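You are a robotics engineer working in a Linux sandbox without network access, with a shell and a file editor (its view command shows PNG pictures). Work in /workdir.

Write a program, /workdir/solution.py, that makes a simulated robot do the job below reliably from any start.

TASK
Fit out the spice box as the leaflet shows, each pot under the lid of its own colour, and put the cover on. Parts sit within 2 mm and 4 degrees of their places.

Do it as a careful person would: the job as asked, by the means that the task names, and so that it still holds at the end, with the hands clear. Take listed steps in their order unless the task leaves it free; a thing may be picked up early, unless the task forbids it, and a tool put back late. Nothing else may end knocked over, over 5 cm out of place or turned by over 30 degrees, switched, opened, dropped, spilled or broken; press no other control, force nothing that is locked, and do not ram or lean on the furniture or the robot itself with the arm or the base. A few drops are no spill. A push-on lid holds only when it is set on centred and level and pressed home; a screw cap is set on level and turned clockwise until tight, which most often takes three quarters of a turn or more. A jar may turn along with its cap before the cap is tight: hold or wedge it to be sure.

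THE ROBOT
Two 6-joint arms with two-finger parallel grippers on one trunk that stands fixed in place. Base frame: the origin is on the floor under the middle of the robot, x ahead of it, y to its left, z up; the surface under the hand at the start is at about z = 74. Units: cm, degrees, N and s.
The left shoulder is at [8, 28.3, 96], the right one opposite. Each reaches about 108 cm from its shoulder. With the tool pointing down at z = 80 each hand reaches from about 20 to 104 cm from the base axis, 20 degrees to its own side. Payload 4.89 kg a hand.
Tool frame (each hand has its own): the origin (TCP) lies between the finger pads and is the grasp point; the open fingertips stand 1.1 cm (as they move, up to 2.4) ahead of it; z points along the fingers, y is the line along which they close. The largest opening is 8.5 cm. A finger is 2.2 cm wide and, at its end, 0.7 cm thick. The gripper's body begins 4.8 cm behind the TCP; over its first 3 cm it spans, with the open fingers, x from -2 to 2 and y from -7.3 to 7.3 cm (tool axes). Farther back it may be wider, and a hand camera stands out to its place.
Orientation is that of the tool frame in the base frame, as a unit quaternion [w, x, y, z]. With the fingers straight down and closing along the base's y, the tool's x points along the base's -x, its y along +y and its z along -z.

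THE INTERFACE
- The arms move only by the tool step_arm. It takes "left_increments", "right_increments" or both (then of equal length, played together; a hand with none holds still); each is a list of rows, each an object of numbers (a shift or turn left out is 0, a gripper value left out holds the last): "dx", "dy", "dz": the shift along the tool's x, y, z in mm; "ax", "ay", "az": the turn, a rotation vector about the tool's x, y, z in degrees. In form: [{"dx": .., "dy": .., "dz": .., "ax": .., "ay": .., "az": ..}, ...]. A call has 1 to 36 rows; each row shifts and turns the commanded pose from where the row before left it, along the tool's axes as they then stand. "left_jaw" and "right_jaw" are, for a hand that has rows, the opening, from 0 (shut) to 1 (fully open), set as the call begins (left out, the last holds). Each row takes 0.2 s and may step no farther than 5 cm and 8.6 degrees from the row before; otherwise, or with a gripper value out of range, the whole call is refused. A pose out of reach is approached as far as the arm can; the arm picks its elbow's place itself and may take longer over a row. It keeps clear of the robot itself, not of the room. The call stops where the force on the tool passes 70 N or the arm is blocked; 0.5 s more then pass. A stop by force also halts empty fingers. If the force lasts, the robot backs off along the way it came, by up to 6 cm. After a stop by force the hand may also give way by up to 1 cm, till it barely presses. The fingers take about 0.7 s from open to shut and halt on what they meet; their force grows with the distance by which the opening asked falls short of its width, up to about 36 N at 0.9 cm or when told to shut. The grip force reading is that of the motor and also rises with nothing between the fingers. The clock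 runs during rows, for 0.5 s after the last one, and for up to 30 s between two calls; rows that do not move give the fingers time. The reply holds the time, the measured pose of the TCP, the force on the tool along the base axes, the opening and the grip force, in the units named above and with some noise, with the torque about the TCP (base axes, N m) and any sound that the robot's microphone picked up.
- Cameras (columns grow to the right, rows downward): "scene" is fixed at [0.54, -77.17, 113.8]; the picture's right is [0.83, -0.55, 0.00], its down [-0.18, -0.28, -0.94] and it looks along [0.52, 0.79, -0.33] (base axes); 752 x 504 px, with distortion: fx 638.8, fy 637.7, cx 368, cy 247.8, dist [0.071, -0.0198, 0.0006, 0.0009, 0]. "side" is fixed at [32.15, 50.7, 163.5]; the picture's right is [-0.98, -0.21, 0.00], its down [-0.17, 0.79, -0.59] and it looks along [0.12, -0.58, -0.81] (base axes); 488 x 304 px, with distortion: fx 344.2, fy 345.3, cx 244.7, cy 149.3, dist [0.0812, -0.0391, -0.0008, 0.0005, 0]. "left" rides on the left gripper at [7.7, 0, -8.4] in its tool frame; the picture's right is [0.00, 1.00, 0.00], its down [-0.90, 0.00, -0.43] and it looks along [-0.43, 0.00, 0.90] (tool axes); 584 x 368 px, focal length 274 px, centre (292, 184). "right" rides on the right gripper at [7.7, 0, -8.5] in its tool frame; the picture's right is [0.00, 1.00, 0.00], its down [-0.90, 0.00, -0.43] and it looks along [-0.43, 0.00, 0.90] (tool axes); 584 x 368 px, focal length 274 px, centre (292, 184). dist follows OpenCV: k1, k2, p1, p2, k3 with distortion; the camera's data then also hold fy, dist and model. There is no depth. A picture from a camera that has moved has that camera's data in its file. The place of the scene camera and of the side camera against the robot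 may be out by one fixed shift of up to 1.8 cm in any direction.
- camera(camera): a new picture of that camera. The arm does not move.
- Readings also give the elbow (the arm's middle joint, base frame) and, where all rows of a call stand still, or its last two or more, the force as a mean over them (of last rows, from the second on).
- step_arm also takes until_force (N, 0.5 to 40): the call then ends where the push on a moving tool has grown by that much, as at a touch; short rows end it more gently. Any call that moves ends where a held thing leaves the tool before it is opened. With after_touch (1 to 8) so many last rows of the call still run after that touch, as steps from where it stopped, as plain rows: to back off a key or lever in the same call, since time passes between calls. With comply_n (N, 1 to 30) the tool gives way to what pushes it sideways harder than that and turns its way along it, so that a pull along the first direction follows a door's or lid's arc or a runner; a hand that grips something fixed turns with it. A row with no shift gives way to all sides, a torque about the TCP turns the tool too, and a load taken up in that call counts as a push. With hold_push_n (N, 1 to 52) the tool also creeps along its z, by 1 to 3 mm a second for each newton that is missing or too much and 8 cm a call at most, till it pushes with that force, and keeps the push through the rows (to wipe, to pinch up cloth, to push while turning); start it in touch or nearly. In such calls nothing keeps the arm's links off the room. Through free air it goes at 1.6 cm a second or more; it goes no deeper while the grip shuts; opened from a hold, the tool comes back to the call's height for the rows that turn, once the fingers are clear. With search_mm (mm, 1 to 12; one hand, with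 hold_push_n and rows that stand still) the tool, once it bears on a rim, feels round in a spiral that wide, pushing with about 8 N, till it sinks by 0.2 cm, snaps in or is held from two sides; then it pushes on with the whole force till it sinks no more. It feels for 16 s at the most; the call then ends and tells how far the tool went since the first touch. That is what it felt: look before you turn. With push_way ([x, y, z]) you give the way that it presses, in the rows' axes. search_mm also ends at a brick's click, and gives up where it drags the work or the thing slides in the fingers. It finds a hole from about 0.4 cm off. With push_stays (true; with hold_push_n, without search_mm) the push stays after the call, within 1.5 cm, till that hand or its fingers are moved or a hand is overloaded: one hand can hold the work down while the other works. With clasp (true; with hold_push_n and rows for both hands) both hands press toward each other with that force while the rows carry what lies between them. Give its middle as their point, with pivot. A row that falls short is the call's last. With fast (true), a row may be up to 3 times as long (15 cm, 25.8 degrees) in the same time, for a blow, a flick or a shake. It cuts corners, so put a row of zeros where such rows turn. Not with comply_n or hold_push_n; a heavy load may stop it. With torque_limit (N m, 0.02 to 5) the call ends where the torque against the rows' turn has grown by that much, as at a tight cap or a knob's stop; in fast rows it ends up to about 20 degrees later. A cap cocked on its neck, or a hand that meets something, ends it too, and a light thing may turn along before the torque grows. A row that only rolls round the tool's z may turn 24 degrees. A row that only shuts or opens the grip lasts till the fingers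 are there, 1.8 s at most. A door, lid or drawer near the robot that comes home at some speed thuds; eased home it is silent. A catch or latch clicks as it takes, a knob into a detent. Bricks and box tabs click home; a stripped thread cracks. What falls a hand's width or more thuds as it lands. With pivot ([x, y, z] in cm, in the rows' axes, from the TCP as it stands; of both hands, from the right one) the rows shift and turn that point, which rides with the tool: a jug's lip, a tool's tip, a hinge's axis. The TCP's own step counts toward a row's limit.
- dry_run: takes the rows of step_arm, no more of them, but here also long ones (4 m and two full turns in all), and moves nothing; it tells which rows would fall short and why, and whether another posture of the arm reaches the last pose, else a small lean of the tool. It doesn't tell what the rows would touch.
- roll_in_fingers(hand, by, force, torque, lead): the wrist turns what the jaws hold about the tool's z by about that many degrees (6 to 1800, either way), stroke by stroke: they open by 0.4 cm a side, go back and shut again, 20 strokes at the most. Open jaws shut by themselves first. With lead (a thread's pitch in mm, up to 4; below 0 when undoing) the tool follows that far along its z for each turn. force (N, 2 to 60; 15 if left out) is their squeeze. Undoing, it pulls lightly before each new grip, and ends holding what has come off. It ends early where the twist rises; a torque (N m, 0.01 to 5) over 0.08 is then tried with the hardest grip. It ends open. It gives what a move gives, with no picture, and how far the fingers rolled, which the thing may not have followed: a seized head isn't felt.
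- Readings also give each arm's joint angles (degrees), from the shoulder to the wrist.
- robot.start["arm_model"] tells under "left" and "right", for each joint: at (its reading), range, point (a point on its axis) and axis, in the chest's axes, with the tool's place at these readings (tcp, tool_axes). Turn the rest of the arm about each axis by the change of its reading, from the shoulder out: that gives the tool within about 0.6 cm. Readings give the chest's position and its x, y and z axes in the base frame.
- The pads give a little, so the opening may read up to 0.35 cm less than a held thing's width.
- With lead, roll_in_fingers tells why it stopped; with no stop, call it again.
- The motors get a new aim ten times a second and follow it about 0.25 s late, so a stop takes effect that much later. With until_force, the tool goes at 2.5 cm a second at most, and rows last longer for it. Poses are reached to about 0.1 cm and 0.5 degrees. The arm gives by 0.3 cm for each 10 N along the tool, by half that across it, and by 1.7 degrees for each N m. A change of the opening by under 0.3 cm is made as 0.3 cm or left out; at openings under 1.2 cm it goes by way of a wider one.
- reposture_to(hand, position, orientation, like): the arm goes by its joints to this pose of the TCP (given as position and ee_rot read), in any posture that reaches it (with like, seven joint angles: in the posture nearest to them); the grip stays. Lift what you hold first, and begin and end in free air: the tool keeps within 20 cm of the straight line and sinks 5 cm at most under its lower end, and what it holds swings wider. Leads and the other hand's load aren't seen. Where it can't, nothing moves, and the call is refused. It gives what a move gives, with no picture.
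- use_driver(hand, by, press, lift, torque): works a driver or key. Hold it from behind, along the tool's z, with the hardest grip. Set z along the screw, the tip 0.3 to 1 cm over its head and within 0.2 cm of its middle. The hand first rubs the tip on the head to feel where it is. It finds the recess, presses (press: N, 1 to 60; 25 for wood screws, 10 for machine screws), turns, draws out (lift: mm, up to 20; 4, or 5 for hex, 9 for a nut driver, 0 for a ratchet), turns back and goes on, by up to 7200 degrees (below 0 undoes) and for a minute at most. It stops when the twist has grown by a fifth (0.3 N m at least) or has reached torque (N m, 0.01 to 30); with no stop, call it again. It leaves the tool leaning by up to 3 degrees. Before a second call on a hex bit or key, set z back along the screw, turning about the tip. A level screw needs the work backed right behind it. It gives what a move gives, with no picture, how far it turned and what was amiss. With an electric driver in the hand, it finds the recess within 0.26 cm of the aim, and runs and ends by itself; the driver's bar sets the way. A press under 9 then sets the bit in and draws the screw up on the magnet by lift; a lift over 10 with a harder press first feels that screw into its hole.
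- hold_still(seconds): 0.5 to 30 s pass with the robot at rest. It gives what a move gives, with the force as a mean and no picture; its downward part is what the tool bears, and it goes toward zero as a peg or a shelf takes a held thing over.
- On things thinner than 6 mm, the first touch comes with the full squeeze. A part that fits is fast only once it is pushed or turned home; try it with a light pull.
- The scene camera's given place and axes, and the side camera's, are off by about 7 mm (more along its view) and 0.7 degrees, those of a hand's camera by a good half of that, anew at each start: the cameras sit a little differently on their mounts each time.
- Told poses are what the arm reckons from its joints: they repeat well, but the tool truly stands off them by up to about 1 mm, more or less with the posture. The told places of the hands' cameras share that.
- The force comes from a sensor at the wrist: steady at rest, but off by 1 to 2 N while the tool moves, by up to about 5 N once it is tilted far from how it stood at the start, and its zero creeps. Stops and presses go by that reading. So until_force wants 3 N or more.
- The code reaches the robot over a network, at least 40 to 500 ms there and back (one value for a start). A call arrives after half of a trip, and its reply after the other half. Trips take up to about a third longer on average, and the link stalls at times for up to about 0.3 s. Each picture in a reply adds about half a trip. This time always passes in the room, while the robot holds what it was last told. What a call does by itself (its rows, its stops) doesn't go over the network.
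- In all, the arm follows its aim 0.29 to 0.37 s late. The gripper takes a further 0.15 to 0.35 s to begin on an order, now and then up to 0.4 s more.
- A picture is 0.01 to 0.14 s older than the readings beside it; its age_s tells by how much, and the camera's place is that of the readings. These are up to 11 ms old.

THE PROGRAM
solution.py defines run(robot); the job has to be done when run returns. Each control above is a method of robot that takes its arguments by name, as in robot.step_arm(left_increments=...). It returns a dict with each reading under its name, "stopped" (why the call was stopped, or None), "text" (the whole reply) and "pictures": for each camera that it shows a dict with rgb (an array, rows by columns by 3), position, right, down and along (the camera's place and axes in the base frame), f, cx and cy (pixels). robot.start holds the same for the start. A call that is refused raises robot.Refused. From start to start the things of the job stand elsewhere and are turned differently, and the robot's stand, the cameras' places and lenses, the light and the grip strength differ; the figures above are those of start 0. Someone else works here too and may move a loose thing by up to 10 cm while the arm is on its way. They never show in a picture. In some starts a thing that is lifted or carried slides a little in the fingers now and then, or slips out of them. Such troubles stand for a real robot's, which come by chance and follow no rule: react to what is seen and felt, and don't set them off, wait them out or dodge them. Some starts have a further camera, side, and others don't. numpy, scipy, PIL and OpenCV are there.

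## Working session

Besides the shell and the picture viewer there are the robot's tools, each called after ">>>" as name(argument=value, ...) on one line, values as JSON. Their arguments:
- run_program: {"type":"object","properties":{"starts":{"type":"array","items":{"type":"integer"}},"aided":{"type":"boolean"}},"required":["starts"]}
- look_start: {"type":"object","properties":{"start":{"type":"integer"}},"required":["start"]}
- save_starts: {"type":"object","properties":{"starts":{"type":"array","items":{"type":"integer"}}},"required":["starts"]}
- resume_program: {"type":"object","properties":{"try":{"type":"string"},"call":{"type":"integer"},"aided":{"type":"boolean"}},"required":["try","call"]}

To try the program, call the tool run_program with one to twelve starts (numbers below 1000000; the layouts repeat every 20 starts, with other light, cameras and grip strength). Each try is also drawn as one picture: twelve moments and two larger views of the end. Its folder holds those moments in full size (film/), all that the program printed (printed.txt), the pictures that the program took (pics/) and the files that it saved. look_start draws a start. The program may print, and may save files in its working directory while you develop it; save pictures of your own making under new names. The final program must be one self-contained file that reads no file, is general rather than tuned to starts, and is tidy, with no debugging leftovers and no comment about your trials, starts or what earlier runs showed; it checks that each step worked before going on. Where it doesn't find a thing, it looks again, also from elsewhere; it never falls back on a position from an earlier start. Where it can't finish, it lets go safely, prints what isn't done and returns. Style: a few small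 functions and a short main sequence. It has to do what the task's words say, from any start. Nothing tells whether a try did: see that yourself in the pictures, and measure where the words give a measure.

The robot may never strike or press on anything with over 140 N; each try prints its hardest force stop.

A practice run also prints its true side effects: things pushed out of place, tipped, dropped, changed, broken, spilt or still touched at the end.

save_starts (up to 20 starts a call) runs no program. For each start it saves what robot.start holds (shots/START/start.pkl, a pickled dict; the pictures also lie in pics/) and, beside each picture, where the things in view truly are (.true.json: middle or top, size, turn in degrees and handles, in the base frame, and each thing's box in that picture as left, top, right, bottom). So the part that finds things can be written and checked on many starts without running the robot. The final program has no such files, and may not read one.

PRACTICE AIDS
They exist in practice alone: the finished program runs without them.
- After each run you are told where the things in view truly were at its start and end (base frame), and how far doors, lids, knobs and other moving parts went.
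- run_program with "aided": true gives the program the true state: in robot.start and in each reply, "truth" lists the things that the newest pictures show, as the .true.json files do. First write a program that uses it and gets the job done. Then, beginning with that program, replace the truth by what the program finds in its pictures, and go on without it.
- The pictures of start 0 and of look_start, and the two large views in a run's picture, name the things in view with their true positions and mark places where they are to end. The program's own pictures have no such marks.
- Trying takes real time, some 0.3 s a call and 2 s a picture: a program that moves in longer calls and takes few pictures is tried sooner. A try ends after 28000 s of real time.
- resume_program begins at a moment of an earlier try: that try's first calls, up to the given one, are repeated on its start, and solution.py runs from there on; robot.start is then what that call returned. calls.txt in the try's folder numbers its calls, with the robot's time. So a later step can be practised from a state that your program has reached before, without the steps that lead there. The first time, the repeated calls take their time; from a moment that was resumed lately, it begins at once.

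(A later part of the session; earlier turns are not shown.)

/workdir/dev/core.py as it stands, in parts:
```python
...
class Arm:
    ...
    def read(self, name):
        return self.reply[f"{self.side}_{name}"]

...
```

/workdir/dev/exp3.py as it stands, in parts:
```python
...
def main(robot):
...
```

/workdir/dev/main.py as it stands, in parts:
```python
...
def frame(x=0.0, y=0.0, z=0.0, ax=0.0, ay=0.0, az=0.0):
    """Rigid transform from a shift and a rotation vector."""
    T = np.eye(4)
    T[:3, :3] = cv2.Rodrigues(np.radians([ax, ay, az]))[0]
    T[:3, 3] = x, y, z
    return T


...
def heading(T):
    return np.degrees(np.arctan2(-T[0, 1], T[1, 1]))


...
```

```bash
cd /workdir; sed -n 431,860p solution.py
```

```text
    def move(self, *goals, stride=4.0, still=1, opening=None, **options):
        """Go through the goals along straight lines; tells whether the last one was reached."""
        rows, goal = self.rows(goals, stride) + [{}] * still, goals[-1] if goals else self.aim
        if opening is not None:
            options[f"{self.side}_jaw"] = float(np.clip(opening / 8.5, 0, 1))
        for start in range(0, len(rows), 36):
            self.reply = self.robot.step_arm(**{f"{self.side}_increments": rows[start:start + 36]}, **options)
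            if self.reply["stopped"] or "out of reach" in self.reply["text"]:
                self.aim = self.pose
                return False
        if not self.near(goal):
            self.reply = self.robot.hold_still(seconds=1)
        self.aim = goal if self.near(goal) else self.pose
        return True

    def go(self, *goals, **options):
        if not self.move(*goals, **options):
            raise Mishap(f"the {self.side} hand was held up: {self.reply['stopped'] or 'out of reach'}")

    def over(self, goal):
        """Way to a goal that passes above all parts and does not wind the wrist the wrong way round."""
        start = raised(self.aim, TRAVEL_HEIGHT)
        end = raised(goal, start[2, 3] if self.holds else TRAVEL_HEIGHT)
        unwound = [frame(*(start + end)[:3, 3] / 2) @ DOWN] if abs(heading(start) - heading(end)) > 160 else []
        return start, *unwound, end, goal

    def park(self):
        rest = frame(45, 52 * self.sign, 105) @ DOWN
        if not self.near(rest) and not self.move(raised(self.aim, 95), rest):
            self.reply = self.robot.reposture_to(hand=self.side, position=rest[:3, 3].tolist(), orientation=[0, 0, 1, 0],
                                                 like=self.robot.start[f"{self.side}_joint angles"])
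            self.aim = self.pose

    def look(self, viewpoint=None):
        if viewpoint is not None:
            self.move(*self.over(viewpoint), opening=8.5)
        return View(self.robot.camera(camera=self.side)["pictures"][self.side], self.mount, self.pose, self.width)

    def look_at(self, T, distance, yaw, pitch=0, lean=0):
        viewpoint = frame(ay=-lean) @ pointing(yaw, pitch)
        viewpoint[:3, 3] = T[:3, 3] + 2 * UP - viewpoint[:3, :3] @ (LENS + distance * GAZE)
        return self.look(viewpoint)

    def carry(self, *poses, **options):
        self.go(*(T @ inv(self.hold) for T in poses), **options)

    def centre_on(self, T):
        """Take out the arm's own small miss, so that the carried part stands right over T."""
        for _ in range(4):
            miss = (T - self.pose @ self.hold)[:2, 3]
            if norm(miss) < 0.055:
                break
            self.go(frame(*0.6 * miss) @ self.aim, still=0)

    def let_go(self):
        self.move(opening=self.width + 0.9, still=5)
        self.part = self.hold = None
        self.move(raised(frame(z=3) @ self.aim, TRAVEL_HEIGHT), stride=2)


def pointing(yaw, pitch):
    """Tool orientation, turned from straight down. A positive pitch raises the camera's side."""
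    return frame(az=yaw) @ frame(ay=pitch) @ DOWN


def hand_points(width):
    """Points on the outside of fingers, gripper body, wrist and camera, in the tool frame."""
    tip = tip_reach(width)
    fingers = [(x, side * (width / 2 + y), tip - z) for x in (-1.1, 0, 1.1) for side in (-1, 1) for y, z in ((0.8, 0), (1.5, 3))]
    slabs = (2, 7.3, -4.8), (4, 7.3, -9), (5.5, 5.5, -14), (6, 6, -18), (6, 6, -22), (6, 6, -30)
    body = [(i * x, j * y, z) for x, y, z in slabs for i in (-1, 0, 1) for j in (-1, 0, 1)]
    return np.array(fingers + body + [(10, y, -7) for y in (-4, 0, 4)])


def gaps(points, parts):
    """Least distance of the points from each of the bodies of the parts."""
    return [np.maximum(norm(local[:, :2], axis=1) - radius, abs(local[:, 2] - height / 2) - height / 2).min()
            for part in parts for local in [transform(inv(part.pose), points)] for radius, height in part.kind.bodies]


def upright_grasps(part):
    """Tool poses that hold a standing part by its knob or its wall, each with how awkward it is."""
    for yaw in range(-90, 91, 15):
        for pitch in range(-30, 31, 10):
            tips = frame(z=part.kind.tip + 1.1 * abs(np.sin(np.radians(pitch)))) @ pointing(yaw - heading(part.pose), pitch)
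            yield 0.001 * abs(yaw) + 0.03 * abs(pitch), part.pose @ tips @ frame(z=-tip_reach(part.kind.grip))


def tipped_grasps(part):
    """Tool poses across a part that has tipped over; awkward ones are those that can't stand it up in one go."""
    x, y, z = part.pose[:3, 2]
    for way in (1, -1):
        yaw, tilt = np.degrees([np.arctan2(way * y, way * x), way * np.arccos(z)])
        for pitch in range(PITCH_RANGE[0], PITCH_RANGE[1], 10):
            left_over = abs(pitch - tilt - np.clip(pitch - tilt, *PITCH_RANGE))
            for level in (0.6, 1, 1.4):
                spot = transform(part.pose, level * part.kind.middle * UP)[0]
                tool = frame(*spot) @ pointing(yaw, pitch) @ frame(z=0.8 - tip_reach(2 * part.kind.radius))
                yield 0.03 * left_over + 0.01 * abs(pitch) + 0.003 * abs(yaw) + 0.4 * abs(level - 1), tool


# ---------------------------------------------------------------- the job

class Job:
    def __init__(self, robot):
        self.right, self.left = self.arms = Arm(robot, "right"), Arm(robot, "left")
        self.arm = self.right  # the one at work; the other is parked
        self.board = None  # middle of the felt board
        self.base, self.loose, self.fitted = None, [], {}
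        self.swings, self.swing, self.views = cycle((0, 20, -20)), 0, {}  # the viewpoints swing round from survey to survey
        self.last = None  # the part last handled, where it left the fingers
        self.tried = []  # tool poses of the grasps so far

    def use(self, arm):
        (self.left if arm is self.right else self.right).park()
        self.arm = arm
        return arm

    def arm_for(self, T, crossed=False):
        return self.left if (T[1, 3] > self.board[1]) != crossed else self.right

    def calibrate(self, arm):
        """Find the empty base, and from several views of it how the camera sits on the hand."""
        for x, y in ((55, 8), (45, -5), (65, 15), (55, 8)):
            arm.mount = np.eye(4)
            overview = self.use(arm).look(frame(x, y * arm.sign, 113, ay=10) @ DOWN)
            rough = best(search([overview], "base", grid((63, 0), (28, 24), 0.6), lies("base"), 6))
            if rough.support < 0.6:
                continue
            views = [arm.look_at(rough.pose, 28, 0, 10)]
            base = best(search(views, "base", grid(rough.pose[:2, 3], (5, 5), 0.6), lies("base"), 4)).pose
            views[0].pose = frame(z=BOARD_TOP - base[2, 3]) @ views[0].pose
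            base = frame(*base[:2, 3], BOARD_TOP, az=heading(base))
            for distance, yaw, pitch in ((19, 0, 10), (20, 0, -15), (22, 40, -5), (22, 80, -5), (22, -80, -5)):
                arm.mount = inv(views[0].told) @ views[0].pose
                views.append(arm.look_at(base, distance, yaw * arm.sign, pitch))
                base, support = refine(views, EMPTY_BASE, base, (1, 1, 0.3, 0.3, 0.3, 5) + (0.5,) * 6, (8, 6, 4, 3, 2, 1.5))
            if support > 0.72:
                arm.mount, arm.base, self.base = inv(views[0].told) @ views[0].pose, base, Part("base", base)
                self.board = base[:2, 3] - (2, 0)
                return
        raise Mishap("the box's base was not found")

    def survey(self):
        """Look over the board, each time from other places, and list the loose parts."""
        self.swing = next(self.swings)
        stands = (-11, 10, 0), (6, 10, 0), (6, 32, 0), (-11, 32, 0), (-6, 22, 65), (-6, 22, -65)
        self.views = {arm: [self.use(arm).look(frame(*self.board + (x, y * arm.sign), 96.5) @ pointing(yaw + self.swing, 0))
                            for x, y, yaw in stands] for arm in self.arms}
        base = best(self.find(search, "base", grid(self.base.pose[:2, 3], (13, 13), 0.6), lies("base"), 3))
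        if base.support > 0.55 and apart(base.pose, self.base.pose) > 0.4:
            self.base = base
        self.list_parts()

    def find(self, method, name, spots, *more):
        """Search the spots on each half of the board in the views of the hand on that side."""
        halves = [(views, spots[(spots[:, 1] - self.board[1]) * arm.sign > -4]) for arm, views in self.views.items()]
        return [part for views, half in halves if len(half) for part in method(views, name, half, *more)]

    def list_parts(self):
        """First the parts that plainly stand there, then those that lean or lie, then one that fell on others."""
        self.loose = []
        found = [part for name, step, most in (("plate", 0.6, 3), ("cover", 0.6, 3), ("pot", 0.4, 9), ("lid", 0.4, 14)) if self.to_do(name)
                 for part in self.find(search, name, grid(self.board + (3, 0), (25, 52), step), lies(name), most)]
        self.admit([part for part in found if part.support > SURE], Part.overlaps)
        spots = grid(self.board - (1, 0), (19, 52), 0.5)
        for part in (self.base, *self.loose):
            spots = spots[~part.touches(spots, 1)]
        self.admit(found + [part for name in ("pot", "lid") if self.missing(name) for part in self.find(search_tipped, name, spots, 3)],
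                   Part.overlaps)
        if self.last and self.missing(self.last.name):
            self.admit(self.hunt(self.last), Part.coincides)

    def hunt(self, lost):
        """The likeliest finds on or against other parts, at any tilt, around where a part was lost."""
        step = 0.5 if lost.kind.tipped else 0.75
        spots = np.vstack([grid(lost.middle[:2, 3], (11, 11), step, level) for level in np.arange(0, 6.5, 1.3 * step)])
        spots = spots[np.any([part.touches(spots, lost.kind.radius) for part in self.known], 0)]
        for part in self.known:
            spots = spots[(norm(spots - part.pose[:3, 3], axis=1) > 2) | (part.name != lost.name)]
        views = self.views[self.arm_for(lost.pose)]
        return [replace(part, tint=lost.tint) for tilt in lost.kind.tilts if len(spots)
                for part in search(views, lost.name, spots, lies(lost.name, tilt), 5)]

    def admit(self, found, clash):
        """Add the best finds that are clear of known parts, as many as are missing; doubtful ones after a close look."""
        def has_room(part):
            stands = part.pose[2, 2] > 0.8 and part.pose[2, 3] < BOARD_TOP + 0.35
            drawn_on_leaflet = not stands and part.middle[0, 3] > self.board[0] + LEAFLET - 0.7
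            return not drawn_on_leaflet and not any(clash(part, other) for other in self.known)

        for part in sorted(found, key=lambda part: -part.support):
            if part.support > 0.35 and self.missing(part.name) and has_room(part):
                if part.support > SURE or self.inspect(part) and has_room(part):
                    self.loose.append(part)

    @property
    def known(self):
        return self.base, *self.loose, *self.fitted.values()

    @property
    def steps_left(self):
        return [step for step in STEPS if step not in self.fitted]

    def missing(self, name):
        return len(self.to_do(name)) - sum(part.name == name for part in self.loose)

    def to_do(self, name):
        return [colour for other, colour in self.steps_left if other == name]

    def choose(self, name, colour):
        """The loose part of this kind and colour. Colours are told by comparing, so any part that shows none comes first."""
        if self.missing(name):
            raise Mishap(f"a {name} is not to be seen")
        parts, colours = [part for part in self.loose if part.name == name], self.to_do(name)
        for part in parts:
            if part.tint is None or not part.upright:
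                return part
        misfit = {c: norm([part.tint - tint for part in parts], axis=1) for c, tint in TINTS[name].items()}
        i = linear_sum_assignment([misfit[c] ** 2 for c in colours])[1][colours.index(colour)]
        if misfit[colour][i] > 1.8 * min(row[i] for row in misfit.values()):
            raise Mishap(f"no {name} looks {colour}")
        return parts[i]

    def close_views(self, T):
        """Two views of a spot; one behind the board is seen from over the board, clear of the leaflet."""
        behind = max(0, T[0, 3] - self.board[0] - 16)
        return [self.arm.look_at(T, 19 + behind, yaw + self.swing, lean=3.3 * behind) for yaw in (-60, 60)]

    def inspect(self, part):
        """Measure a part from two sides, close by, with the hand that is to take it. Tells whether it is there."""
        in_box = part.overlaps(self.base)
        if part.crossed or not in_box:
            self.use(self.arm_for(part.pose, part.crossed))
        views = self.close_views(part.pose if part.upright else frame(z=-2) @ part.middle)
        seen = measure(views, part, (0.3, 0.3, 0.3, 6, 6, 3))
        if part.kind.tipped and seen.support < 0.65 and not in_box:
            spots = grid(part.middle[:2, 3], (2, 2), 0.25)
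            seen = best([seen, *search(views, part.name, spots, lies(part.name), 1), *search_tipped(views, part.name, spots, 1)])
        part.pose = seen.pose
        if not in_box:
            part.tint = seen.tint
        return seen.support > (0.42 if in_box else 0.52)

    def sits(self, part, colour, within=0.17):
        """Whether the part lies in its place, and down on its seat all round."""
        seat = self.base.pose @ frame(*WELLS.get(colour, (0, 0)), part.kind.seat)
        rim = part.kind.edges[:40 if colour else 64, :3]
        moved = transform(inv(seat) @ part.pose, rim)
        rise = moved[:, 2] - rim[:, 2]
        return norm(moved[:, :2].mean(0)) < within and -0.35 < rise.max() < 0.6 * part.kind.depth

    def others(self, part):
        return [other for other in self.known if other is not part]

    def best_way(self, arm, part, width, choices, approach):
        """Of (cost, tool pose) choices, the way to the reachable one that keeps best clear of all else, if any."""
        leaflet_foot = max(self.board[0] + LEAFLET, part.middle[0, 3] + 2)

        def total(choice):
            points = transform(choice[1], hand_points(width + FINGER_ROOM))
            leaflet = (leaflet_foot - points[:, 0]) * 0.89 + (points[:, 2] - 74) * 0.45
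            room = np.array([points[:, 2].min() - 74, leaflet.min(), *gaps(points, self.others(part))])
            repeats = sum(norm(choice[1] - tool) < 0.8 for tool in self.tried)
            return choice[0] + (np.clip(1.2 - room, 0, None) ** 2).sum() + 0.3 * repeats

        for _, tool in sorted(choices, key=total)[:100]:
            way = *arm.over(approach(tool)), tool
            if arm.reaches(*way):
                return way
        return None

    def pick(self, arm, part):
        """Take the part up. Tells whether this hand could reach it."""
        width, grasps = (part.kind.grip, upright_grasps) if part.upright else (2 * part.kind.radius - 0.2, tipped_grasps)
        way = self.best_way(arm, part, width, grasps(part), lambda tool: tool @ frame(z=-5))
        if way is None:
            return False
        self.tried.append(way[-1])
        arm.go(*way[:-1], opening=width + FINGER_ROOM)
        T, support = refine([arm.look()], part.kind.edges, part.pose, (0.2, 0.2, 0.03, 0.5, 0.5, 2))
        if support < (0.3 if part.upright else 0.15) or apart(T, part.pose) > 0.4:
            raise Mishap(f"the {part.name} has been moved")
        part.pose = T
        arm.go(way[-1], stride=0.5, until_force=8)
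        arm.move(opening=width - 0.5, still=6)
        if abs(arm.width - width) > 0.35:
            raise Mishap(f"the fingers missed the {part.name}")
        self.last, arm.part, arm.hold, arm.grip = part, part, inv(arm.pose) @ part.pose, arm.width
        arm.carry(raised(frame(z=3) @ part.pose, CARRY_HEIGHT + part.kind.radius * norm(part.pose[2, :2])), stride=1.5)
        return True

    def check_hold(self, arm):
        """Measure how the carried part sits in the fingers. Gives the view, with that part masked."""
        view, kind = arm.look(), arm.part.kind
        pads = arm.pose @ frame(z=tip_reach(kind.grip) - 0.6)
        T, support = locate([view], kind.edges, arm.pose @ arm.hold, (0.04, 0.06, 0.3, 1, 8, 4), pads, (0.02, 0.1, 0.1, 0.5, 2, 3))
        if support < 0.3 or not arm.holds:
            raise Mishap(f"the {arm.part.name} has slipped")
        arm.hold = inv(arm.pose) @ T
        view.hide(transform(T, np.vstack([kind.edges[:, :3] * (1.03, 1.03, level) for level in (0, 1)])))
        return view

    def place_of(self, arm, colour):
        """Pose of the carried part in its seat, turned so that the fingers have room there."""
        x, y = WELLS.get(colour, (0, 0))
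        turn = -heading(inv(arm.hold))
        turn = turn + 45 * np.sign(x * y) * (arm.part.name == "pot") if colour else 90 * round(turn / 90)
        return arm.base @ frame(x, y, arm.part.kind.seat, az=turn)

    def insert(self, arm, colour):
        """Lower the carried part gently into its place; where it catches, measure anew and try a little aside."""
        kind = arm.part.kind
        if apart(arm.base, self.base.pose) > 0.5:
            arm.base = self.base.pose
        for aside in ((0, 0), (0, 0), (0.15, 0), (-0.15, 0), (0, 0.15), (0, -0.15), (0.3, 0), (-0.3, 0)):
            stand = raised(self.place_of(arm, colour), CARRY_HEIGHT) @ inv(arm.hold)
            stand[:2, 3] = arm.base[:2, 3] + frame(az=heading(stand))[:2, 0] * 2.8  # the camera sees the base's near edge
            arm.go(raised(arm.aim, stand[2, 3]), stand, stride=3)
            base, support = locate([self.check_hold(arm)], SHOULDER, arm.base, (0.3, 0.3, 0.01, 0.01, 0.01, 2))
            if support < 0.55:
                raise Mishap("the base is not where it was")
            arm.base = self.base.pose = base
            seat = frame(*aside) @ self.place_of(arm, colour)
            arm.carry(raised(seat, CARRY_HEIGHT), frame(z=kind.depth + 1.5) @ seat, stride=2)
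            if arm.move(frame(z=-1.2) @ arm.aim, stride=0.25, until_force=5):
                arm.centre_on(seat)
                arm.move(frame(z=-kind.depth - 0.9) @ arm.aim, stride=0.1, until_force=5)
            if -0.4 < (arm.pose @ arm.hold - seat)[2, 3] < 0.45 * kind.depth and arm.holds:
                arm.part.pose = seat
                return arm.let_go()
        raise Mishap(f"the {arm.part.name} does not go in")

    def set_down(self, arm):
        """Put the carried part on a free spot of the board, as upright as the hand can turn it."""
        part, (x, _, z) = arm.part, arm.hold[:3, 2]
        pitch, choices = np.clip(np.degrees(np.arctan2(x, -z)), *PITCH_RANGE), []
        for spot in grid(self.board + (0, 12 * arm.sign), np.subtract((13, 22), part.kind.radius), 2, 0.2):
            crowding = max(0, part.kind.radius + 4 - min(gaps(spot[None] + UP, self.others(part)))) ** 2
            for yaw in (-90, 90) if abs(pitch) > 25 else (0,):
                tool = pointing(yaw, pitch)
                points = transform(tool @ arm.hold, part.kind.edges[:, :3] * (1, 1, 1 if part.kind.tipped else 0))
                tool[:3, 3] = spot - (*points[:, :2].mean(0), points[:, 2].min())
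                choices.append((crowding + 0.02 * apart(tool, arm.pose), tool))
        way = self.best_way(arm, part, arm.width, choices, lambda tool: frame(z=2) @ tool)
        if way:
            arm.move(*way[:-1], stride=2)
        if arm.holds:
            arm.move(frame(z=BOARD_TOP - 1 - (arm.pose @ arm.hold)[2, 3]) @ arm.aim, stride=0.2, until_force=4)

    def free_hands(self):
        for arm in self.arms:
            if arm.holds:
                self.set_down(arm)
            if arm.part:
                arm.part.pose = arm.pose @ arm.hold
            if arm.width < 8:
                arm.let_go()
            arm.park()

    def check_lids(self):
        """Before the cover hides them, see that all lids still sit on their pots."""
        views = self.close_views(self.base.pose @ frame(z=3))
        for colour in WELLS:
            lid = measure(views, self.fitted["lid", colour], (0.3, 0.3, 0.3, 6, 6, 3))
            if lid.support < 0.42 or not self.sits(lid, colour, 0.25):
                self.last = self.fitted.pop(("lid", colour))
        if self.to_do("lid"):
            raise Mishap("a lid has left its place")

    def advance(self, name, colour):
        """Have one go at a step. It counts as done once its part is seen to sit in its place."""
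        part = self.choose(name, colour)
        in_box = part.overlaps(self.base)
        if name == "cover" and not in_box:
            self.check_lids()
        if not self.inspect(part):
            raise Mishap(f"the {name} is not where it was")
        if self.sits(part, colour):
            self.loose.remove(part)
            self.fitted[name, colour] = part
        elif self.choose(name, colour) is part:
            if not self.pick(self.arm, part):
                part.crossed = not part.crossed
            elif not part.upright or name == "cover" and in_box:
                raise Mishap(f"the {name} has to be set down first")
            else:
                self.insert(self.arm, colour)

    def assemble(self):
        """Work through the steps. After a mishap, free the hands and look over the board again."""
        goes = Counter()
        while self.steps_left:
            step = self.steps_left[0]
            goes[step] += 1
            if goes[step] > 14:
                raise Mishap(f"the {step[0]} could not be fitted")
            try:
                self.advance(*step)
            except Mishap as mishap:
                print(f"{mishap}; looking again")
                self.free_hands()
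                self.survey()


def run(robot):
    job = Job(robot)
    try:
        for arm in job.arms:
            job.calibrate(arm)
        job.survey()
        job.assemble()
        print("The spice box is fitted out and covered.")
    except (Mishap, robot.Refused) as reason:
        left = [f"{colour or ''} {name}".strip() for name, colour in job.steps_left]
        print(f"Stopped: {reason}. Not done: {', '.join(left)}.")
    with suppress(robot.Refused):
        job.free_hands()
```

```bash
cd /workdir; cat dev/build.sh; grep -n "#D" dev/main.py | head -60; echo ----; cat dev/drops.txt; echo ----; cat dev/bias.py; echo ----; cat dev/acc.py; echo ----; cat dev/show.sh; ls -d tries/* 2>/dev/null | tail -5; ls
```

```text
#!/bin/bash
cd /workdir/dev
if [ "$1" = final ]; then grep -v '#D$' main.py > ../solution.py; else cat main.py dbg.py > ../solution.py; fi
cp ../solution.py lib.py; [ "$1" = final ] || true
grep -v '#D$' main.py > lib.py; python3 -c "import lib" && wc -l lib.py
440:                if 'until_force' not in options: note('SHORT', self.side, fmt(goal), fmt(self.pose), self.reply['text'].splitlines()[-2:])  #D
444:            note('LAG', fmt(inv(goal) @ self.pose))  #D
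487:        note('  centred', _, miss.round(2))  #D
562:            note('overview', fmt(rough.pose), rough.support)  #D
573:            note('calibrated', fmt(base), support, fmt(inv(views[0].told) @ views[0].pose))  #D
590:        for part in self.loose: note(' found', part.name, fmt(part.pose), part.support, part.tint, '' if part.upright else 'TIPPED')  #D
677:        note(' inspect', fmt(seen.pose), seen.support, 'moved', fmt(inv(part.pose) @ seen.pose), part.name, seen.tint)  #D
689:        if apart(seat, part.pose) < 3: note(' sits', moved[:, :2].mean(0), rise.min(), rise.max())  #D
709:                note(' way', total((_, tool)), _, fmt(tool @ DOWN))  #D
711:            note(' unreachable', total((_, tool)), fmt(tool @ DOWN))  #D
723:        note(' pre', fmt(inv(part.pose) @ T), support)  #D
729:        note(' grip', arm.width, arm.reply[arm.side + '_gripper_force'], arm.reply[arm.side + '_wrist_force'])  #D
741:        note(' hold', fmt(inv(pads) @ T @ inv(arm.pose @ arm.hold) @ pads), support, arm.width)  #D
765:            note(' base', fmt(inv(arm.base) @ base), support)  #D
774:            note('  down', aside, fmt(inv(seat) @ arm.pose @ arm.hold), (arm.reply['stopped'] or '')[:70])  #D
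812:            note(' lid check', colour, lid.support, lid.tint)  #D
820:        note('STEP', name, colour)  #D
850:                note('MISHAP', mishap)  #D
----

# practice only: let go of parts over the box or over other parts, then recover; the truth is logged
ROBOT, TRUTH, DROPPED = [], {}, set()
_look2 = Arm.look
def _lk2(self, viewpoint=None):
    if viewpoint is not None: self.move(*self.over(viewpoint), opening=8.5)
    reply = self.robot.camera(camera=self.side)
    for t in reply.get('truth', ()): TRUTH[t['name']] = t
    v = View(reply['pictures'][self.side], self.mount, self.pose, self.width)
    LOG[-1].update(side=self.side, hold=self.hold, base=self.base, part=self.part and self.part.name, truth=reply.get('truth'))
    return v
Arm.look = _lk2
_insert = Job.insert
CHANCE = dict(plate=0.7, pot=0.35, lid=0.35, cover=1)
def _ins(self, arm, colour):
    key = arm.part.name, colour
    rng = np.random.default_rng([int(abs(arm.robot.start['left_position'][0]) * 100), int(self.board[0] * 1000), STEPS.index(key)])
    if key not in DROPPED and rng.random() < CHANCE[key[0]]:
        DROPPED.add(key)
        T = raised(self.place_of(arm, colour), CARRY_HEIGHT)
        way = (T - arm.pose @ arm.hold)[:2, 3]; way /= norm(way)
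        target = T[:2, 3] + rng.uniform(-1.5, 1.5, 2) - way * rng.uniform(0, 7 if colour else 11)
        T[:2, 3] = target - way * 4
        arm.carry(T, stride=3)
        arm.move(frame(*way * 10) @ arm.aim, stride=2, opening=arm.width + 1.5)
        note('DROP', key, target)
        arm.grip = 9
        raise Mishap('practice drop')
    return _insert(self, arm, colour)
Job.insert = _ins
_hunt = Job.hunt
def _hn(self, lost):
    name = lost.name
    known = [(p.name, unframe(p.pose).round(2).tolist()) for p in self.known]
    out = _hunt(self, lost)
    ts = [{k: t.get(k) for k in ('name', 'centre', 'tilt')} for n, t in TRUTH.items() if n.endswith(name) and not any(p.name == name and norm((p.pose @ frame(z=t['size'][2] / 2))[:3, 3] - t['centre']) < 1 for p in self.known)]
    note('HUNT', name, dict(trail=lost.pose[:3, 3].round(1).tolist(), truth=ts, known=known))
    shown_ = []
    for p in sorted(out, key=lambda p: -p.support):
        if len(shown_) < 3 and not any(norm((p.middle - q.middle)[:3, 3]) < 0.5 for q in shown_) and not any(p.coincides(q) for q in self.known):
            shown_.append(p); note(' cand', p.middle[:3, 3].round(1), round(np.degrees(np.arccos(p.pose[2, 2]))), p.support, p.tint)
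    return out
Job.hunt = _hn
----
import glob,re,sys,json,numpy as np
truth={}
for s in range(20):
    for f in glob.glob(f'shots/{s}/pics/*.true.json'):
        for t in json.load(open(f))['things']:
            if t['name']=='spice box base': truth[s]=np.array(t['centre'][:2])
cal=[];sits={}
for pat in sys.argv[1:]:
  for f in sorted(glob.glob('runs/%s/notes.txt'%pat)):
    s=int(re.search(r'start(\d+)',f).group(1))%20
    L=open(f).read().splitlines()
    c=[np.array(re.search(r'\[(.*?)\]',l).group(1).split(),float) for l in L if 'calibrated' in l]
    if len(c)==2: cal.append(np.r_[c[0][:2]-truth[s],c[1][:2]-truth[s]])
    step=last=side=None
    for l in L:
        m=re.search(r'STEP (\w+) (\w+)',l)
        if m:
            if m.groups()!=step: last=None
            step=m.groups(); continue
        if '  down' in l:
            last=np.array(re.search(r'\[(.*?)\]',l).group(1).split(),float); side='left' if 'left' in l else 'right'
        if ' sits' in l and last is not None:
            xy=np.array(re.search(r'\[(.*?)\]',l).group(1).split(),float)
            sits.setdefault((step[0],side),[]).append(xy); sits.setdefault((step[0],'c '+step[1]),[]).append(xy); last=None
cal=np.array(cal); print(len(cal),'cal-truth (right x,y; left x,y) mean',cal.mean(0).round(3),'sd',cal.std(0).round(3))
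for k in sorted(sits):
    a=np.array(sits[k]); print(k,len(a),a.mean(0).round(3),a.std(0).round(3),np.percentile(np.hypot(*a.T),[50,90,100]).round(2))
----
import glob,re,sys,numpy as np
rows={}
for f in sorted(glob.glob('runs/%s/notes.txt'%sys.argv[1])):
    step=None;last=None
    for l in open(f):
        m=re.search(r'STEP (\w+) (\w+)',l)
        if m:
            if m.groups()!=step: last=None
            step=m.groups(); continue
        if 'centred' in l: cen=l.split('centred')[1].strip()
        if '  down' in l: last=np.array(re.search(r'\[(.*?)\]',l).group(1).split(),float)
        if ' sits' in l and last is not None:
            xy=np.array(re.search(r'\[(.*?)\]',l).group(1).split(),float)
            rows.setdefault(step[0],[]).append((np.hypot(*last[:2]),np.hypot(*xy),f[5:16],step[1],cen)); last=None
for k,v in rows.items():
    a=np.array([r[:2] for r in v])
    print(k,len(v),'down',np.percentile(a[:,0],[50,90,100]).round(2),'sits',np.percentile(a[:,1],[50,90,100]).round(2),'corr',np.corrcoef(a.T)[0,1].round(2))
    for r in sorted(v,key=lambda r:-r[1])[:6]: print('    ',np.round(r[:2],2),*r[2:])
----
#!/bin/bash
# show.sh run from to width
grep -v "unreachable\|centred\| base \|SHORT\|LAG" /workdir/runs/$1/notes.txt | awk -v a=${2:-0} -v b=${3:-99999} '$1>=a && $1<=b' | sed -e "s/, 'known'.*//" -e 's/moved \[[^]]*\]//' -e 's/stopped in row/row/' -e 's/hand): the force.*//' -e "s/'//g" -e 's/\(\.[0-9]\)[0-9] \(-\?[0-9]*\.[0-9]\)[0-9] \(-\?[0-9]*\.[0-9]\)[0-9] \(-\?[0-9]*\)\.[0-9]* \(-\?[0-9]*\)\.[0-9]* \(-\?[0-9]*\)\.[0-9]*\]/\1 \2 \3 \4 \5 \6]/' | cut -c1-${4:-150}
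dev
pics
runs
shots
solution.py
start0
summ.py
```

```bash
cd /workdir; python3 - <<'E'
p='dev/main.py'; s=open(p).read()
old="""            stand[:2, 3] = arm.base[:2, 3] + frame(az=heading(stand))[:2, 0] * 2.8  # the camera sees the base's near edge
"""
new="""            if not colour:  # the camera has to see the base's near edge past a wide part
                stand[:2, 3] = arm.base[:2, 3] + frame(az=heading(stand))[:2, 0] * 2.8
"""
assert s.count(old)==1
open(p,'w').write(s.replace(old,new))
E
dev/build.sh; ls runs | tail -30 | tr '\n' ' '; echo; for r in $(ls runs | cut -d_ -f1 | sort -u | tail -12); do echo $r $(ls runs/${r}_*/notes.txt 2>/dev/null | wc -l); done; cat dev/dbg.py | head -60
```

```text
850 lib.py
029_start84 029_start85 029_start86 029_start87 029_start88 029_start89 029_start90 029_start91 030_start100 030_start101 030_start92 030_start93 030_start94 030_start95 030_start96 030_start97 030_start98 030_start99 031_start92 032_start92 033_start102 033_start103 033_start104 033_start105 033_start106 033_start107 033_start108 033_start109 033_start110 033_start111 
022 10
023 10
024 3
025 0
026 4
027 4
028 3
029 10
030 0
031 0
032 0
033 0


import pickle as _pk, traceback as _tb, sys as _sys
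LOG, NOTES, NOW = [], [], [0]
def fmt(T): return '[' + ' '.join(f'{x:.2f}' for x in unframe(T)) + ']'
def note(*a):
    NOTES.append(f'{NOW[0]:6.1f} p{len(LOG)-1:03d} ' + ' '.join(f'{x:.2f}' if isinstance(x, (float, np.floating)) else str(np.round(x, 2)) if isinstance(x, np.ndarray) else str(x) for x in a))
_vinit = View.__init__
def _vi(self, picture, mount, tool, width):
    _vinit(self, picture, mount, tool, width)
    LOG.append(dict(picture={k: picture[k] for k in ('rgb', 'f', 'cx', 'cy', 'position', 'right', 'down', 'along')}, mount=mount, tool=tool, width=width, t=NOW[0], tag='/'.join(_sys._getframe(i).f_code.co_name for i in (3, 4, 5))))
View.__init__ = _vi
_look = Arm.look
def _lk(self, *a, **k):
    v = _look(self, *a, **k); LOG[-1].update(side=self.side, hold=self.hold, base=self.base, part=self.part and self.part.name); return v
Arm.look = _lk
_move = Arm.move
def _mv(self, *a, **k):
    r = _move(self, *a, **k); NOW[0] = self.reply['time_s']
    extra = [f'{k}: {v}' for k, v in self.reply.items() if ('sound' in k or 'hear' in k or 'micro' in k) and v]
    if extra: note('SOUND', extra)
    if self.reply['stopped'] and 'as much as was asked' not in self.reply['stopped']: note('STOPPED', self.reply['stopped'], self.width, fmt(self.pose))
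    return r
Arm.move = _mv
_run = run
def run(robot):
    try: _run(robot)
    except BaseException: note(_tb.format_exc()); raise
    finally:
        _pk.dump(LOG, open('log.pkl', 'wb')); open('notes.txt', 'w').write('\n'.join(NOTES) + '\n')
```

>>> run_program(starts=[112,113,114,115,116,117])

```text
start 112: the program ran to its end; ended at 983 s after 475 calls; force stops 0; side effects: none; picture: runs/034_start112/film.png
truly, at the start (base frame, cm): well plate middle [71.5, 40.1, 76.5], turned -102.0 degrees; red spice pot middle [48.4, -15.3, 77.0], turned -180.0 degrees; red pot lid middle [57.4, 39.5, 76.0], turned -48.0 degrees; green spice pot middle [43.5, 37.3, 77.0], turned -173.0 degrees; green pot lid middle [55.5, -16.5, 76.0], turned -14.0 degrees; blue spice pot middle [41.4, 6.5, 77.0], turned 1.0 degrees; blue pot lid middle [69.8, -0.6, 76.0], turned -38.0 degrees; white spice pot middle [42.6, 14.4, 77.0], turned 58.0 degrees; white pot lid middle [41.4, 22.4, 76.0], turned -75.0 degrees; spice box cover middle [69.2, -23.2, 78.2], turned 14.0 degrees; spice box base middle [58.5, 10.0, 76.4], turned -90.0 degrees; blue felt board middle [56.5, 10.0, 74.4], turned -90.0 degrees; spice box leaflet middle [90.4, 9.4, 87.3], turned -97.0 degrees
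truly, at the end (base frame, cm): well plate middle [58.5, 10.0, 78.2], turned -90.0 degrees; red spice pot middle [61.6, 13.1, 77.4], turned -135.0 degrees; red pot lid middle [61.6, 13.1, 80.0], turned -74.0 degrees; green spice pot middle [61.6, 6.9, 77.4], turned 142.0 degrees; green pot lid middle [61.7, 6.9, 80.0], turned 33.0 degrees; blue spice pot middle [55.4, 7.0, 77.4], turned 47.0 degrees; blue pot lid middle [55.5, 7.0, 80.0], turned -38.0 degrees; white spice pot middle [55.4, 13.1, 77.4], turned -171.0 degrees; white pot lid middle [55.4, 13.1, 80.0], turned -79.0 degrees; spice box cover middle [58.5, 10.1, 80.7], turned 0.0 degrees; red pill case middle [48.0, 72.5, 74.9], turned 90.0 degrees; brass paperweight middle [57.0, 72.5, 74.8], turned 100.0 degrees; green trinket case middle [67.0, 76.0, 74.8], turned -96.0 degrees
truly, parts that move: brown mailer right inner wall turns from 90 (shut) to 0 (open) degrees: 0 at the start, 0 to 0 on the way, 0 at the end
the left hand was held up: stopped in row 7 (left hand): the held thing left the tool; the commanded pose is now the measured one; looking again
the pot has to be set down first; looking again
the lid has been moved; looking again
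the right hand was held up: stopped in row 7 (right hand): the held thing left the tool; the commanded pose is now the measured one; looking again
The spice box is fitted out and covered.

start 113: the program ran to its end; ended at 749 s after 355 calls; force stops 0; side effects: none; picture: runs/034_start113/film.png
truly, at the start (base frame, cm): well plate middle [82.5, 37.5, 76.5], turned -118.0 degrees; red spice pot middle [61.5, 16.8, 77.0], turned -65.0 degrees; red pot lid middle [60.9, 24.1, 76.0], turned 145.0 degrees; green spice pot middle [74.2, 21.7, 77.0], turned 80.0 degrees; green pot lid middle [65.8, -37.6, 75.8], turned 111.0 degrees; blue spice pot middle [59.5, 7.6, 76.7], turned 49.0 degrees; blue pot lid middle [67.0, -1.4, 76.0], turned -154.0 degrees; white spice pot middle [60.7, -29.0, 77.0], turned 132.0 degrees; white pot lid middle [67.0, 39.0, 75.2], turned -145.0 degrees; spice box cover middle [82.7, -30.8, 78.4], turned 104.0 degrees
truly, at the end (base frame, cm): well plate middle [78.5, 0.0, 78.2], turned -90.0 degrees; red spice pot middle [81.6, 3.2, 77.4], turned -21.0 degrees; red pot lid middle [81.6, 3.2, 80.0], turned 145.0 degrees; green spice pot middle [81.7, -3.0, 77.4], turned 32.0 degrees; green pot lid middle [81.7, -3.1, 80.0], turned 106.0 degrees; blue spice pot middle [75.4, -3.1, 77.4], turned 92.0 degrees; blue pot lid middle [75.4, -3.0, 80.0], turned -154.0 degrees; white spice pot middle [75.4, 3.2, 77.4], turned 87.0 degrees; white pot lid middle [75.4, 3.2, 80.0], turned -145.0 degrees; spice box cover middle [78.5, 0.1, 80.7], turned 90.0 degrees; red pill case middle [68.0, 62.5, 74.9], turned 90.0 degrees; brown mailer right front ear middle [64.6, 77.5, 74.1], turned to -0.0 degrees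 (shut 90.0, open 0.0)
truly, parts that move: brown mailer right front ear turns from 90 (shut) to 0 (open) degrees: -0 at the start, -0 to -0 on the way, -0 at the end; brown mailer right inner wall turns from 90 (shut) to 0 (open) degrees: 0 at the start, 0 to 0 on the way, 0 at the end; brown mailer right wall top turns from 90 (shut) to 0 (open) degrees: 0 at the start, 0 to 0 on the way, 0 at the end; brown mailer right outer wall turns from 90 (shut) to 0 (open) degrees: -0 at the start, -0 to -0 on the way, -0 at the end
the left hand was held up: out of reach; looking again
The spice box is fitted out and covered.

start 114: the program ran to its end; ended at 757 s after 358 calls; force stops 0; side effects: none; picture: runs/034_start114/film.png
truly, at the start (base frame, cm): well plate middle [70.7, 35.8, 76.5], turned 69.0 degrees; red spice pot middle [40.7, 11.3, 77.0], turned 65.0 degrees; red pot lid middle [51.8, 43.6, 75.6], turned 149.0 degrees; green spice pot middle [42.0, 27.6, 77.0], turned -21.0 degrees; green pot lid middle [46.1, -32.6, 75.8], turned 49.0 degrees; blue spice pot middle [52.6, 28.6, 77.0], turned 133.0 degrees; blue pot lid middle [44.3, -2.0, 76.0], turned -48.0 degrees; white spice pot middle [67.2, -18.1, 77.0], turned 60.0 degrees; white pot lid middle [66.6, 22.3, 76.0], turned -166.0 degrees; spice box cover middle [60.4, -31.5, 78.4], turned -6.0 degrees; spice box base middle [58.5, 5.0, 76.4], turned -90.0 degrees; blue felt board middle [56.5, 5.0, 74.4], turned -90.0 degrees; spice box leaflet middle [87.7, 2.5, 87.3], turned -83.0 degrees; brass paperweight middle [57.0, 67.5, 74.8], turned 100.0 degrees; green trinket case middle [67.0, 71.0, 74.8], turned -96.0 degrees
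truly, at the end (base frame, cm): well plate middle [58.5, 5.0, 78.2], turned 90.0 degrees; red spice pot middle [61.7, 8.1, 77.4], turned 110.0 degrees; red pot lid middle [61.6, 8.2, 80.0], turned 107.0 degrees; green spice pot middle [61.6, 1.9, 77.4], turned -65.0 degrees; green pot lid middle [61.5, 1.9, 80.0], turned 128.0 degrees; blue spice pot middle [55.3, 1.9, 77.4], turned 179.0 degrees; blue pot lid middle [55.3, 1.9, 80.0], turned -49.0 degrees; white spice pot middle [55.4, 8.1, 77.4], turned 14.0 degrees; white pot lid middle [55.3, 8.1, 80.0], turned -163.0 degrees; spice box cover middle [58.5, 5.1, 80.7], turned 0.0 degrees; red pill case middle [48.0, 67.5, 74.9], turned 90.0 degrees; brass paperweight middle [57.0, 67.5, 74.8], turned 100.0 degrees; brown mailer right inner wall middle [53.0, 75.3, 74.1], turned to 0.0 degrees (shut 90.0, open 0.0); brown mailer right wall top middle [53.0, 78.5, 74.1], turned to 0.0 degrees (shut 90.0, open 0.0); green trinket case middle [67.0, 71.0, 74.8], turned -96.0 degrees; brown mailer right front ear middle [44.6, 82.5, 74.1], turned to -0.0 degrees (shut 90.0, open 0.0)
truly, parts that move: brown mailer right inner wall turns from 90 (shut) to 0 (open) degrees: 0 at the start, 0 to 0 on the way, 0 at the end; brown mailer right wall top turns from 90 (shut) to 0 (open) degrees: 0 at the start, 0 to 0 on the way, 0 at the end; brown mailer right front ear turns from 90 (shut) to 0 (open) degrees: -0 at the start, -0 to -0 on the way, -0 at the end; brown mailer right outer wall turns from 90 (shut) to 0 (open) degrees: -0 at the start, -0 to -0 on the way, -0 at the end
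the lid is not where it was; looking again
the left hand was held up: stopped in row 15 (left hand): the held thing left the tool; the commanded pose is now the measured one; looking again
The spice box is fitted out and covered.

start 115: the program ran to its end; ended at 742 s after 359 calls; force stops 0; side effects: none; picture: runs/034_start115/film.png
truly, at the start (base frame, cm): well plate middle [75.6, 30.6, 76.5], turned 77.0 degrees; red spice pot middle [50.7, -10.8, 77.0], turned -83.0 degrees; red pot lid middle [57.8, 38.6, 75.6], turned -58.0 degrees; green spice pot middle [56.0, 6.3, 77.0], turned 166.0 degrees; green pot lid middle [79.3, -9.4, 76.0], turned -4.0 degrees; blue spice pot middle [51.8, -0.7, 77.0], turned 14.0 degrees; blue pot lid middle [50.9, -34.1, 76.0], turned -87.0 degrees; white spice pot middle [67.9, -19.4, 77.0], turned 67.0 degrees; white pot lid middle [78.6, 15.3, 76.0], turned -56.0 degrees; spice box cover middle [69.8, -35.9, 78.4], turned -85.0 degrees; spice box base middle [68.5, 0.0, 76.4], turned -90.0 degrees; blue felt board middle [66.5, 0.0, 74.4], turned -90.0 degrees; red pill case middle [58.0, 62.5, 74.9], turned 90.0 degrees
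truly, at the end (base frame, cm): well plate middle [68.5, 0.0, 78.2], turned 90.0 degrees; red spice pot middle [71.6, 3.1, 77.4], turned -38.0 degrees; red pot lid middle [71.6, 3.1, 80.0], turned -59.0 degrees; green spice pot middle [71.6, -3.1, 77.4], turned 121.0 degrees; green pot lid middle [71.5, -3.1, 80.0], turned -4.0 degrees; blue spice pot middle [65.4, -3.1, 77.4], turned 59.0 degrees; blue pot lid middle [65.4, -3.1, 80.0], turned -81.0 degrees; white spice pot middle [65.4, 3.1, 77.4], turned 21.0 degrees; white pot lid middle [65.4, 3.1, 80.0], turned -57.0 degrees; spice box cover middle [68.5, 0.0, 80.7], turned -90.0 degrees; red pill case middle [58.0, 62.5, 74.9], turned 90.0 degrees; brass paperweight middle [67.0, 62.5, 74.8], turned 100.0 degrees; brown mailer right inner wall middle [63.0, 70.3, 74.1], turned to 0.0 degrees (shut 90.0, open 0.0); brown mailer right front ear middle [54.6, 77.5, 74.1], turned to -0.0 degrees (shut 90.0, open 0.0)
truly, parts that move: brown mailer right inner wall turns from 90 (shut) to 0 (open) degrees: 0 at the start, 0 to 0 on the way, 0 at the end; brown mailer right front ear turns from 90 (shut) to 0 (open) degrees: -0 at the start, -0 to -0 on the way, -0 at the end; brown mailer right wall top turns from 90 (shut) to 0 (open) degrees: 0 at the start, 0 to 0 on the way, 0 at the end; brown mailer right outer wall turns from 90 (shut) to 0 (open) degrees: -0 at the start, -0 to -0 on the way, -0 at the end
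the right hand was held up: stopped in row 5 (right hand): the held thing left the tool; the commanded pose is now the measured one; looking again
The spice box is fitted out and covered.

start 116: the program ran to its end; ended at 1125 s after 544 calls; force stops 0; side effects: none; picture: runs/034_start116/film.png
truly, at the start (base frame, cm): well plate middle [66.7, 26.7, 76.5], turned 35.0 degrees; red spice pot middle [50.1, -27.7, 77.0], turned -75.0 degrees; red pot lid middle [67.6, 7.2, 76.0], turned -135.0 degrees; green spice pot middle [39.5, -5.2, 76.8], turned 136.0 degrees; green pot lid middle [42.2, -14.8, 76.0], turned -161.0 degrees; blue spice pot middle [44.3, 33.0, 76.7], turned -8.0 degrees; blue pot lid middle [64.7, -20.9, 76.0], turned 133.0 degrees; white spice pot middle [58.9, 8.9, 77.0], turned 118.0 degrees; white pot lid middle [52.0, 20.5, 76.0], turned -95.0 degrees; spice box cover middle [59.4, -41.4, 78.4], turned -17.0 degrees; spice box base middle [58.5, -5.0, 76.4], turned -90.0 degrees; spice box leaflet middle [89.8, -14.3, 87.3], turned -76.0 degrees; blue felt board middle [56.5, -5.0, 74.4], turned -90.0 degrees; brass paperweight middle [57.0, 57.5, 74.8], turned 100.0 degrees
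truly, at the end (base frame, cm): well plate middle [58.5, -5.0, 78.2], turned 0.0 degrees; red spice pot middle [61.6, -1.9, 77.4], turned -30.0 degrees; red pot lid middle [61.6, -1.9, 80.0], turned -135.0 degrees; green spice pot middle [61.6, -8.1, 77.4], turned 95.0 degrees; green pot lid middle [61.7, -8.2, 80.0], turned -161.0 degrees; blue spice pot middle [55.4, -8.1, 77.4], turned 78.0 degrees; blue pot lid middle [55.3, -8.1, 80.0], turned 132.0 degrees; white spice pot middle [55.4, -1.9, 77.4], turned 72.0 degrees; white pot lid middle [55.4, -1.9, 80.0], turned -96.0 degrees; spice box cover middle [58.5, -5.0, 80.7], turned 0.0 degrees; red pill case middle [48.0, 57.5, 74.9], turned 90.0 degrees; brass paperweight middle [57.0, 57.5, 74.8], turned 100.0 degrees; brown mailer right inner wall middle [53.0, 65.3, 74.1], turned to 0.0 degrees (shut 90.0, open 0.0); brown mailer right wall top middle [53.0, 68.5, 74.1], turned to 0.0 degrees (shut 90.0, open 0.0); brown mailer right front ear middle [44.6, 72.5, 74.1], turned to -0.0 degrees (shut 90.0, open 0.0); brown mailer right outer wall middle [53.0, 71.7, 74.1], turned to -0.0 degrees (shut 90.0, open 0.0)
truly, parts that move: brown mailer right inner wall turns from 90 (shut) to 0 (open) degrees: 0 at the start, 0 to 0 on the way, 0 at the end; brown mailer right wall top turns from 90 (shut) to 0 (open) degrees: 0 at the start, 0 to 0 on the way, 0 at the end; brown mailer right front ear turns from 90 (shut) to 0 (open) degrees: -0 at the start, -0 to -0 on the way, -0 at the end; brown mailer right outer wall turns from 90 (shut) to 0 (open) degrees: -0 at the start, -0 to -0 on the way, -0 at the end
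the left hand was held up: stopped in row 5 (left hand): the held thing left the tool; the commanded pose is now the measured one; looking again
the pot is not where it was; looking again
the right hand was held up: stopped in row 7 (right hand): the held thing left the tool; the commanded pose is now the measured one; looking again
the right hand was held up: stopped in row 8 (right hand): the held thing left the tool; the commanded pose is now the measured one; looking again
the right hand was held up: stopped in row 5 (right hand): the held thing left the tool; the commanded pose is now the measured one; looking again
The spice box is fitted out and covered.

start 117: the program ran to its end; ended at 592 s after 296 calls; force stops 0; side effects: none; picture: runs/034_start117/film.png
truly, at the start (base frame, cm): well plate middle [75.1, 28.9, 76.5], turned 103.0 degrees; red spice pot middle [57.5, -7.9, 77.0], turned 174.0 degrees; red pot lid middle [60.4, -15.0, 76.0], turned -37.0 degrees; green spice pot middle [61.3, 15.2, 77.0], turned 105.0 degrees; green pot lid middle [83.5, -20.7, 76.0], turned -74.0 degrees; blue spice pot middle [61.9, 0.8, 77.0], turned -107.0 degrees; blue pot lid middle [64.4, -37.0, 76.0], turned 156.0 degrees; white spice pot middle [69.2, 9.8, 77.0], turned -119.0 degrees; white pot lid middle [56.5, 32.9, 75.7], turned 164.0 degrees; spice box cover middle [79.9, -34.6, 78.4], turned -171.0 degrees; blue felt board middle [71.5, -5.0, 74.4], turned -90.0 degrees; spice box base middle [73.5, -5.0, 76.4], turned -90.0 degrees
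truly, at the end (base frame, cm): well plate middle [73.5, -5.0, 78.2], turned 90.0 degrees; red spice pot middle [76.6, -1.9, 77.4], turned -142.0 degrees; red pot lid middle [76.6, -1.9, 80.0], turned -37.0 degrees; green spice pot middle [76.6, -8.1, 77.4], turned 60.0 degrees; green pot lid middle [76.6, -8.1, 80.0], turned -74.0 degrees; blue spice pot middle [70.5, -8.1, 77.4], turned -62.0 degrees; blue pot lid middle [70.5, -8.1, 80.0], turned 156.0 degrees; white spice pot middle [70.4, -1.9, 77.4], turned -164.0 degrees; white pot lid middle [70.4, -1.9, 80.0], turned 86.0 degrees; spice box cover middle [73.5, -5.0, 80.7], turned -180.0 degrees; red pill case middle [63.0, 57.5, 74.9], turned 90.0 degrees; brown mailer right front ear middle [59.6, 72.5, 74.1], turned to -0.0 degrees (shut 90.0, open 0.0); brown mailer right inner wall middle [68.0, 65.3, 74.1], turned to 0.0 degrees (shut 90.0, open 0.0); brass paperweight middle [72.0, 57.5, 74.8], turned 100.0 degrees; brown mailer right wall top middle [68.0, 68.5, 74.1], turned to 0.0 degrees (shut 90.0, open 0.0); brown mailer right outer wall middle [68.0, 71.7, 74.1], turned to -0.0 degrees (shut 90.0, open 0.0)
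truly, parts that move: brown mailer right front ear turns from 90 (shut) to 0 (open) degrees: -0 at the start, -0 to -0 on the way, -0 at the end; brown mailer right inner wall turns from 90 (shut) to 0 (open) degrees: 0 at the start, 0 to 0 on the way, 0 at the end; brown mailer right wall top turns from 90 (shut) to 0 (open) degrees: 0 at the start, 0 to 0 on the way, 0 at the end; brown mailer right outer wall turns from 90 (shut) to 0 (open) degrees: -0 at the start, -0 to -0 on the way, -0 at the end
The spice box is fitted out and covered.
```

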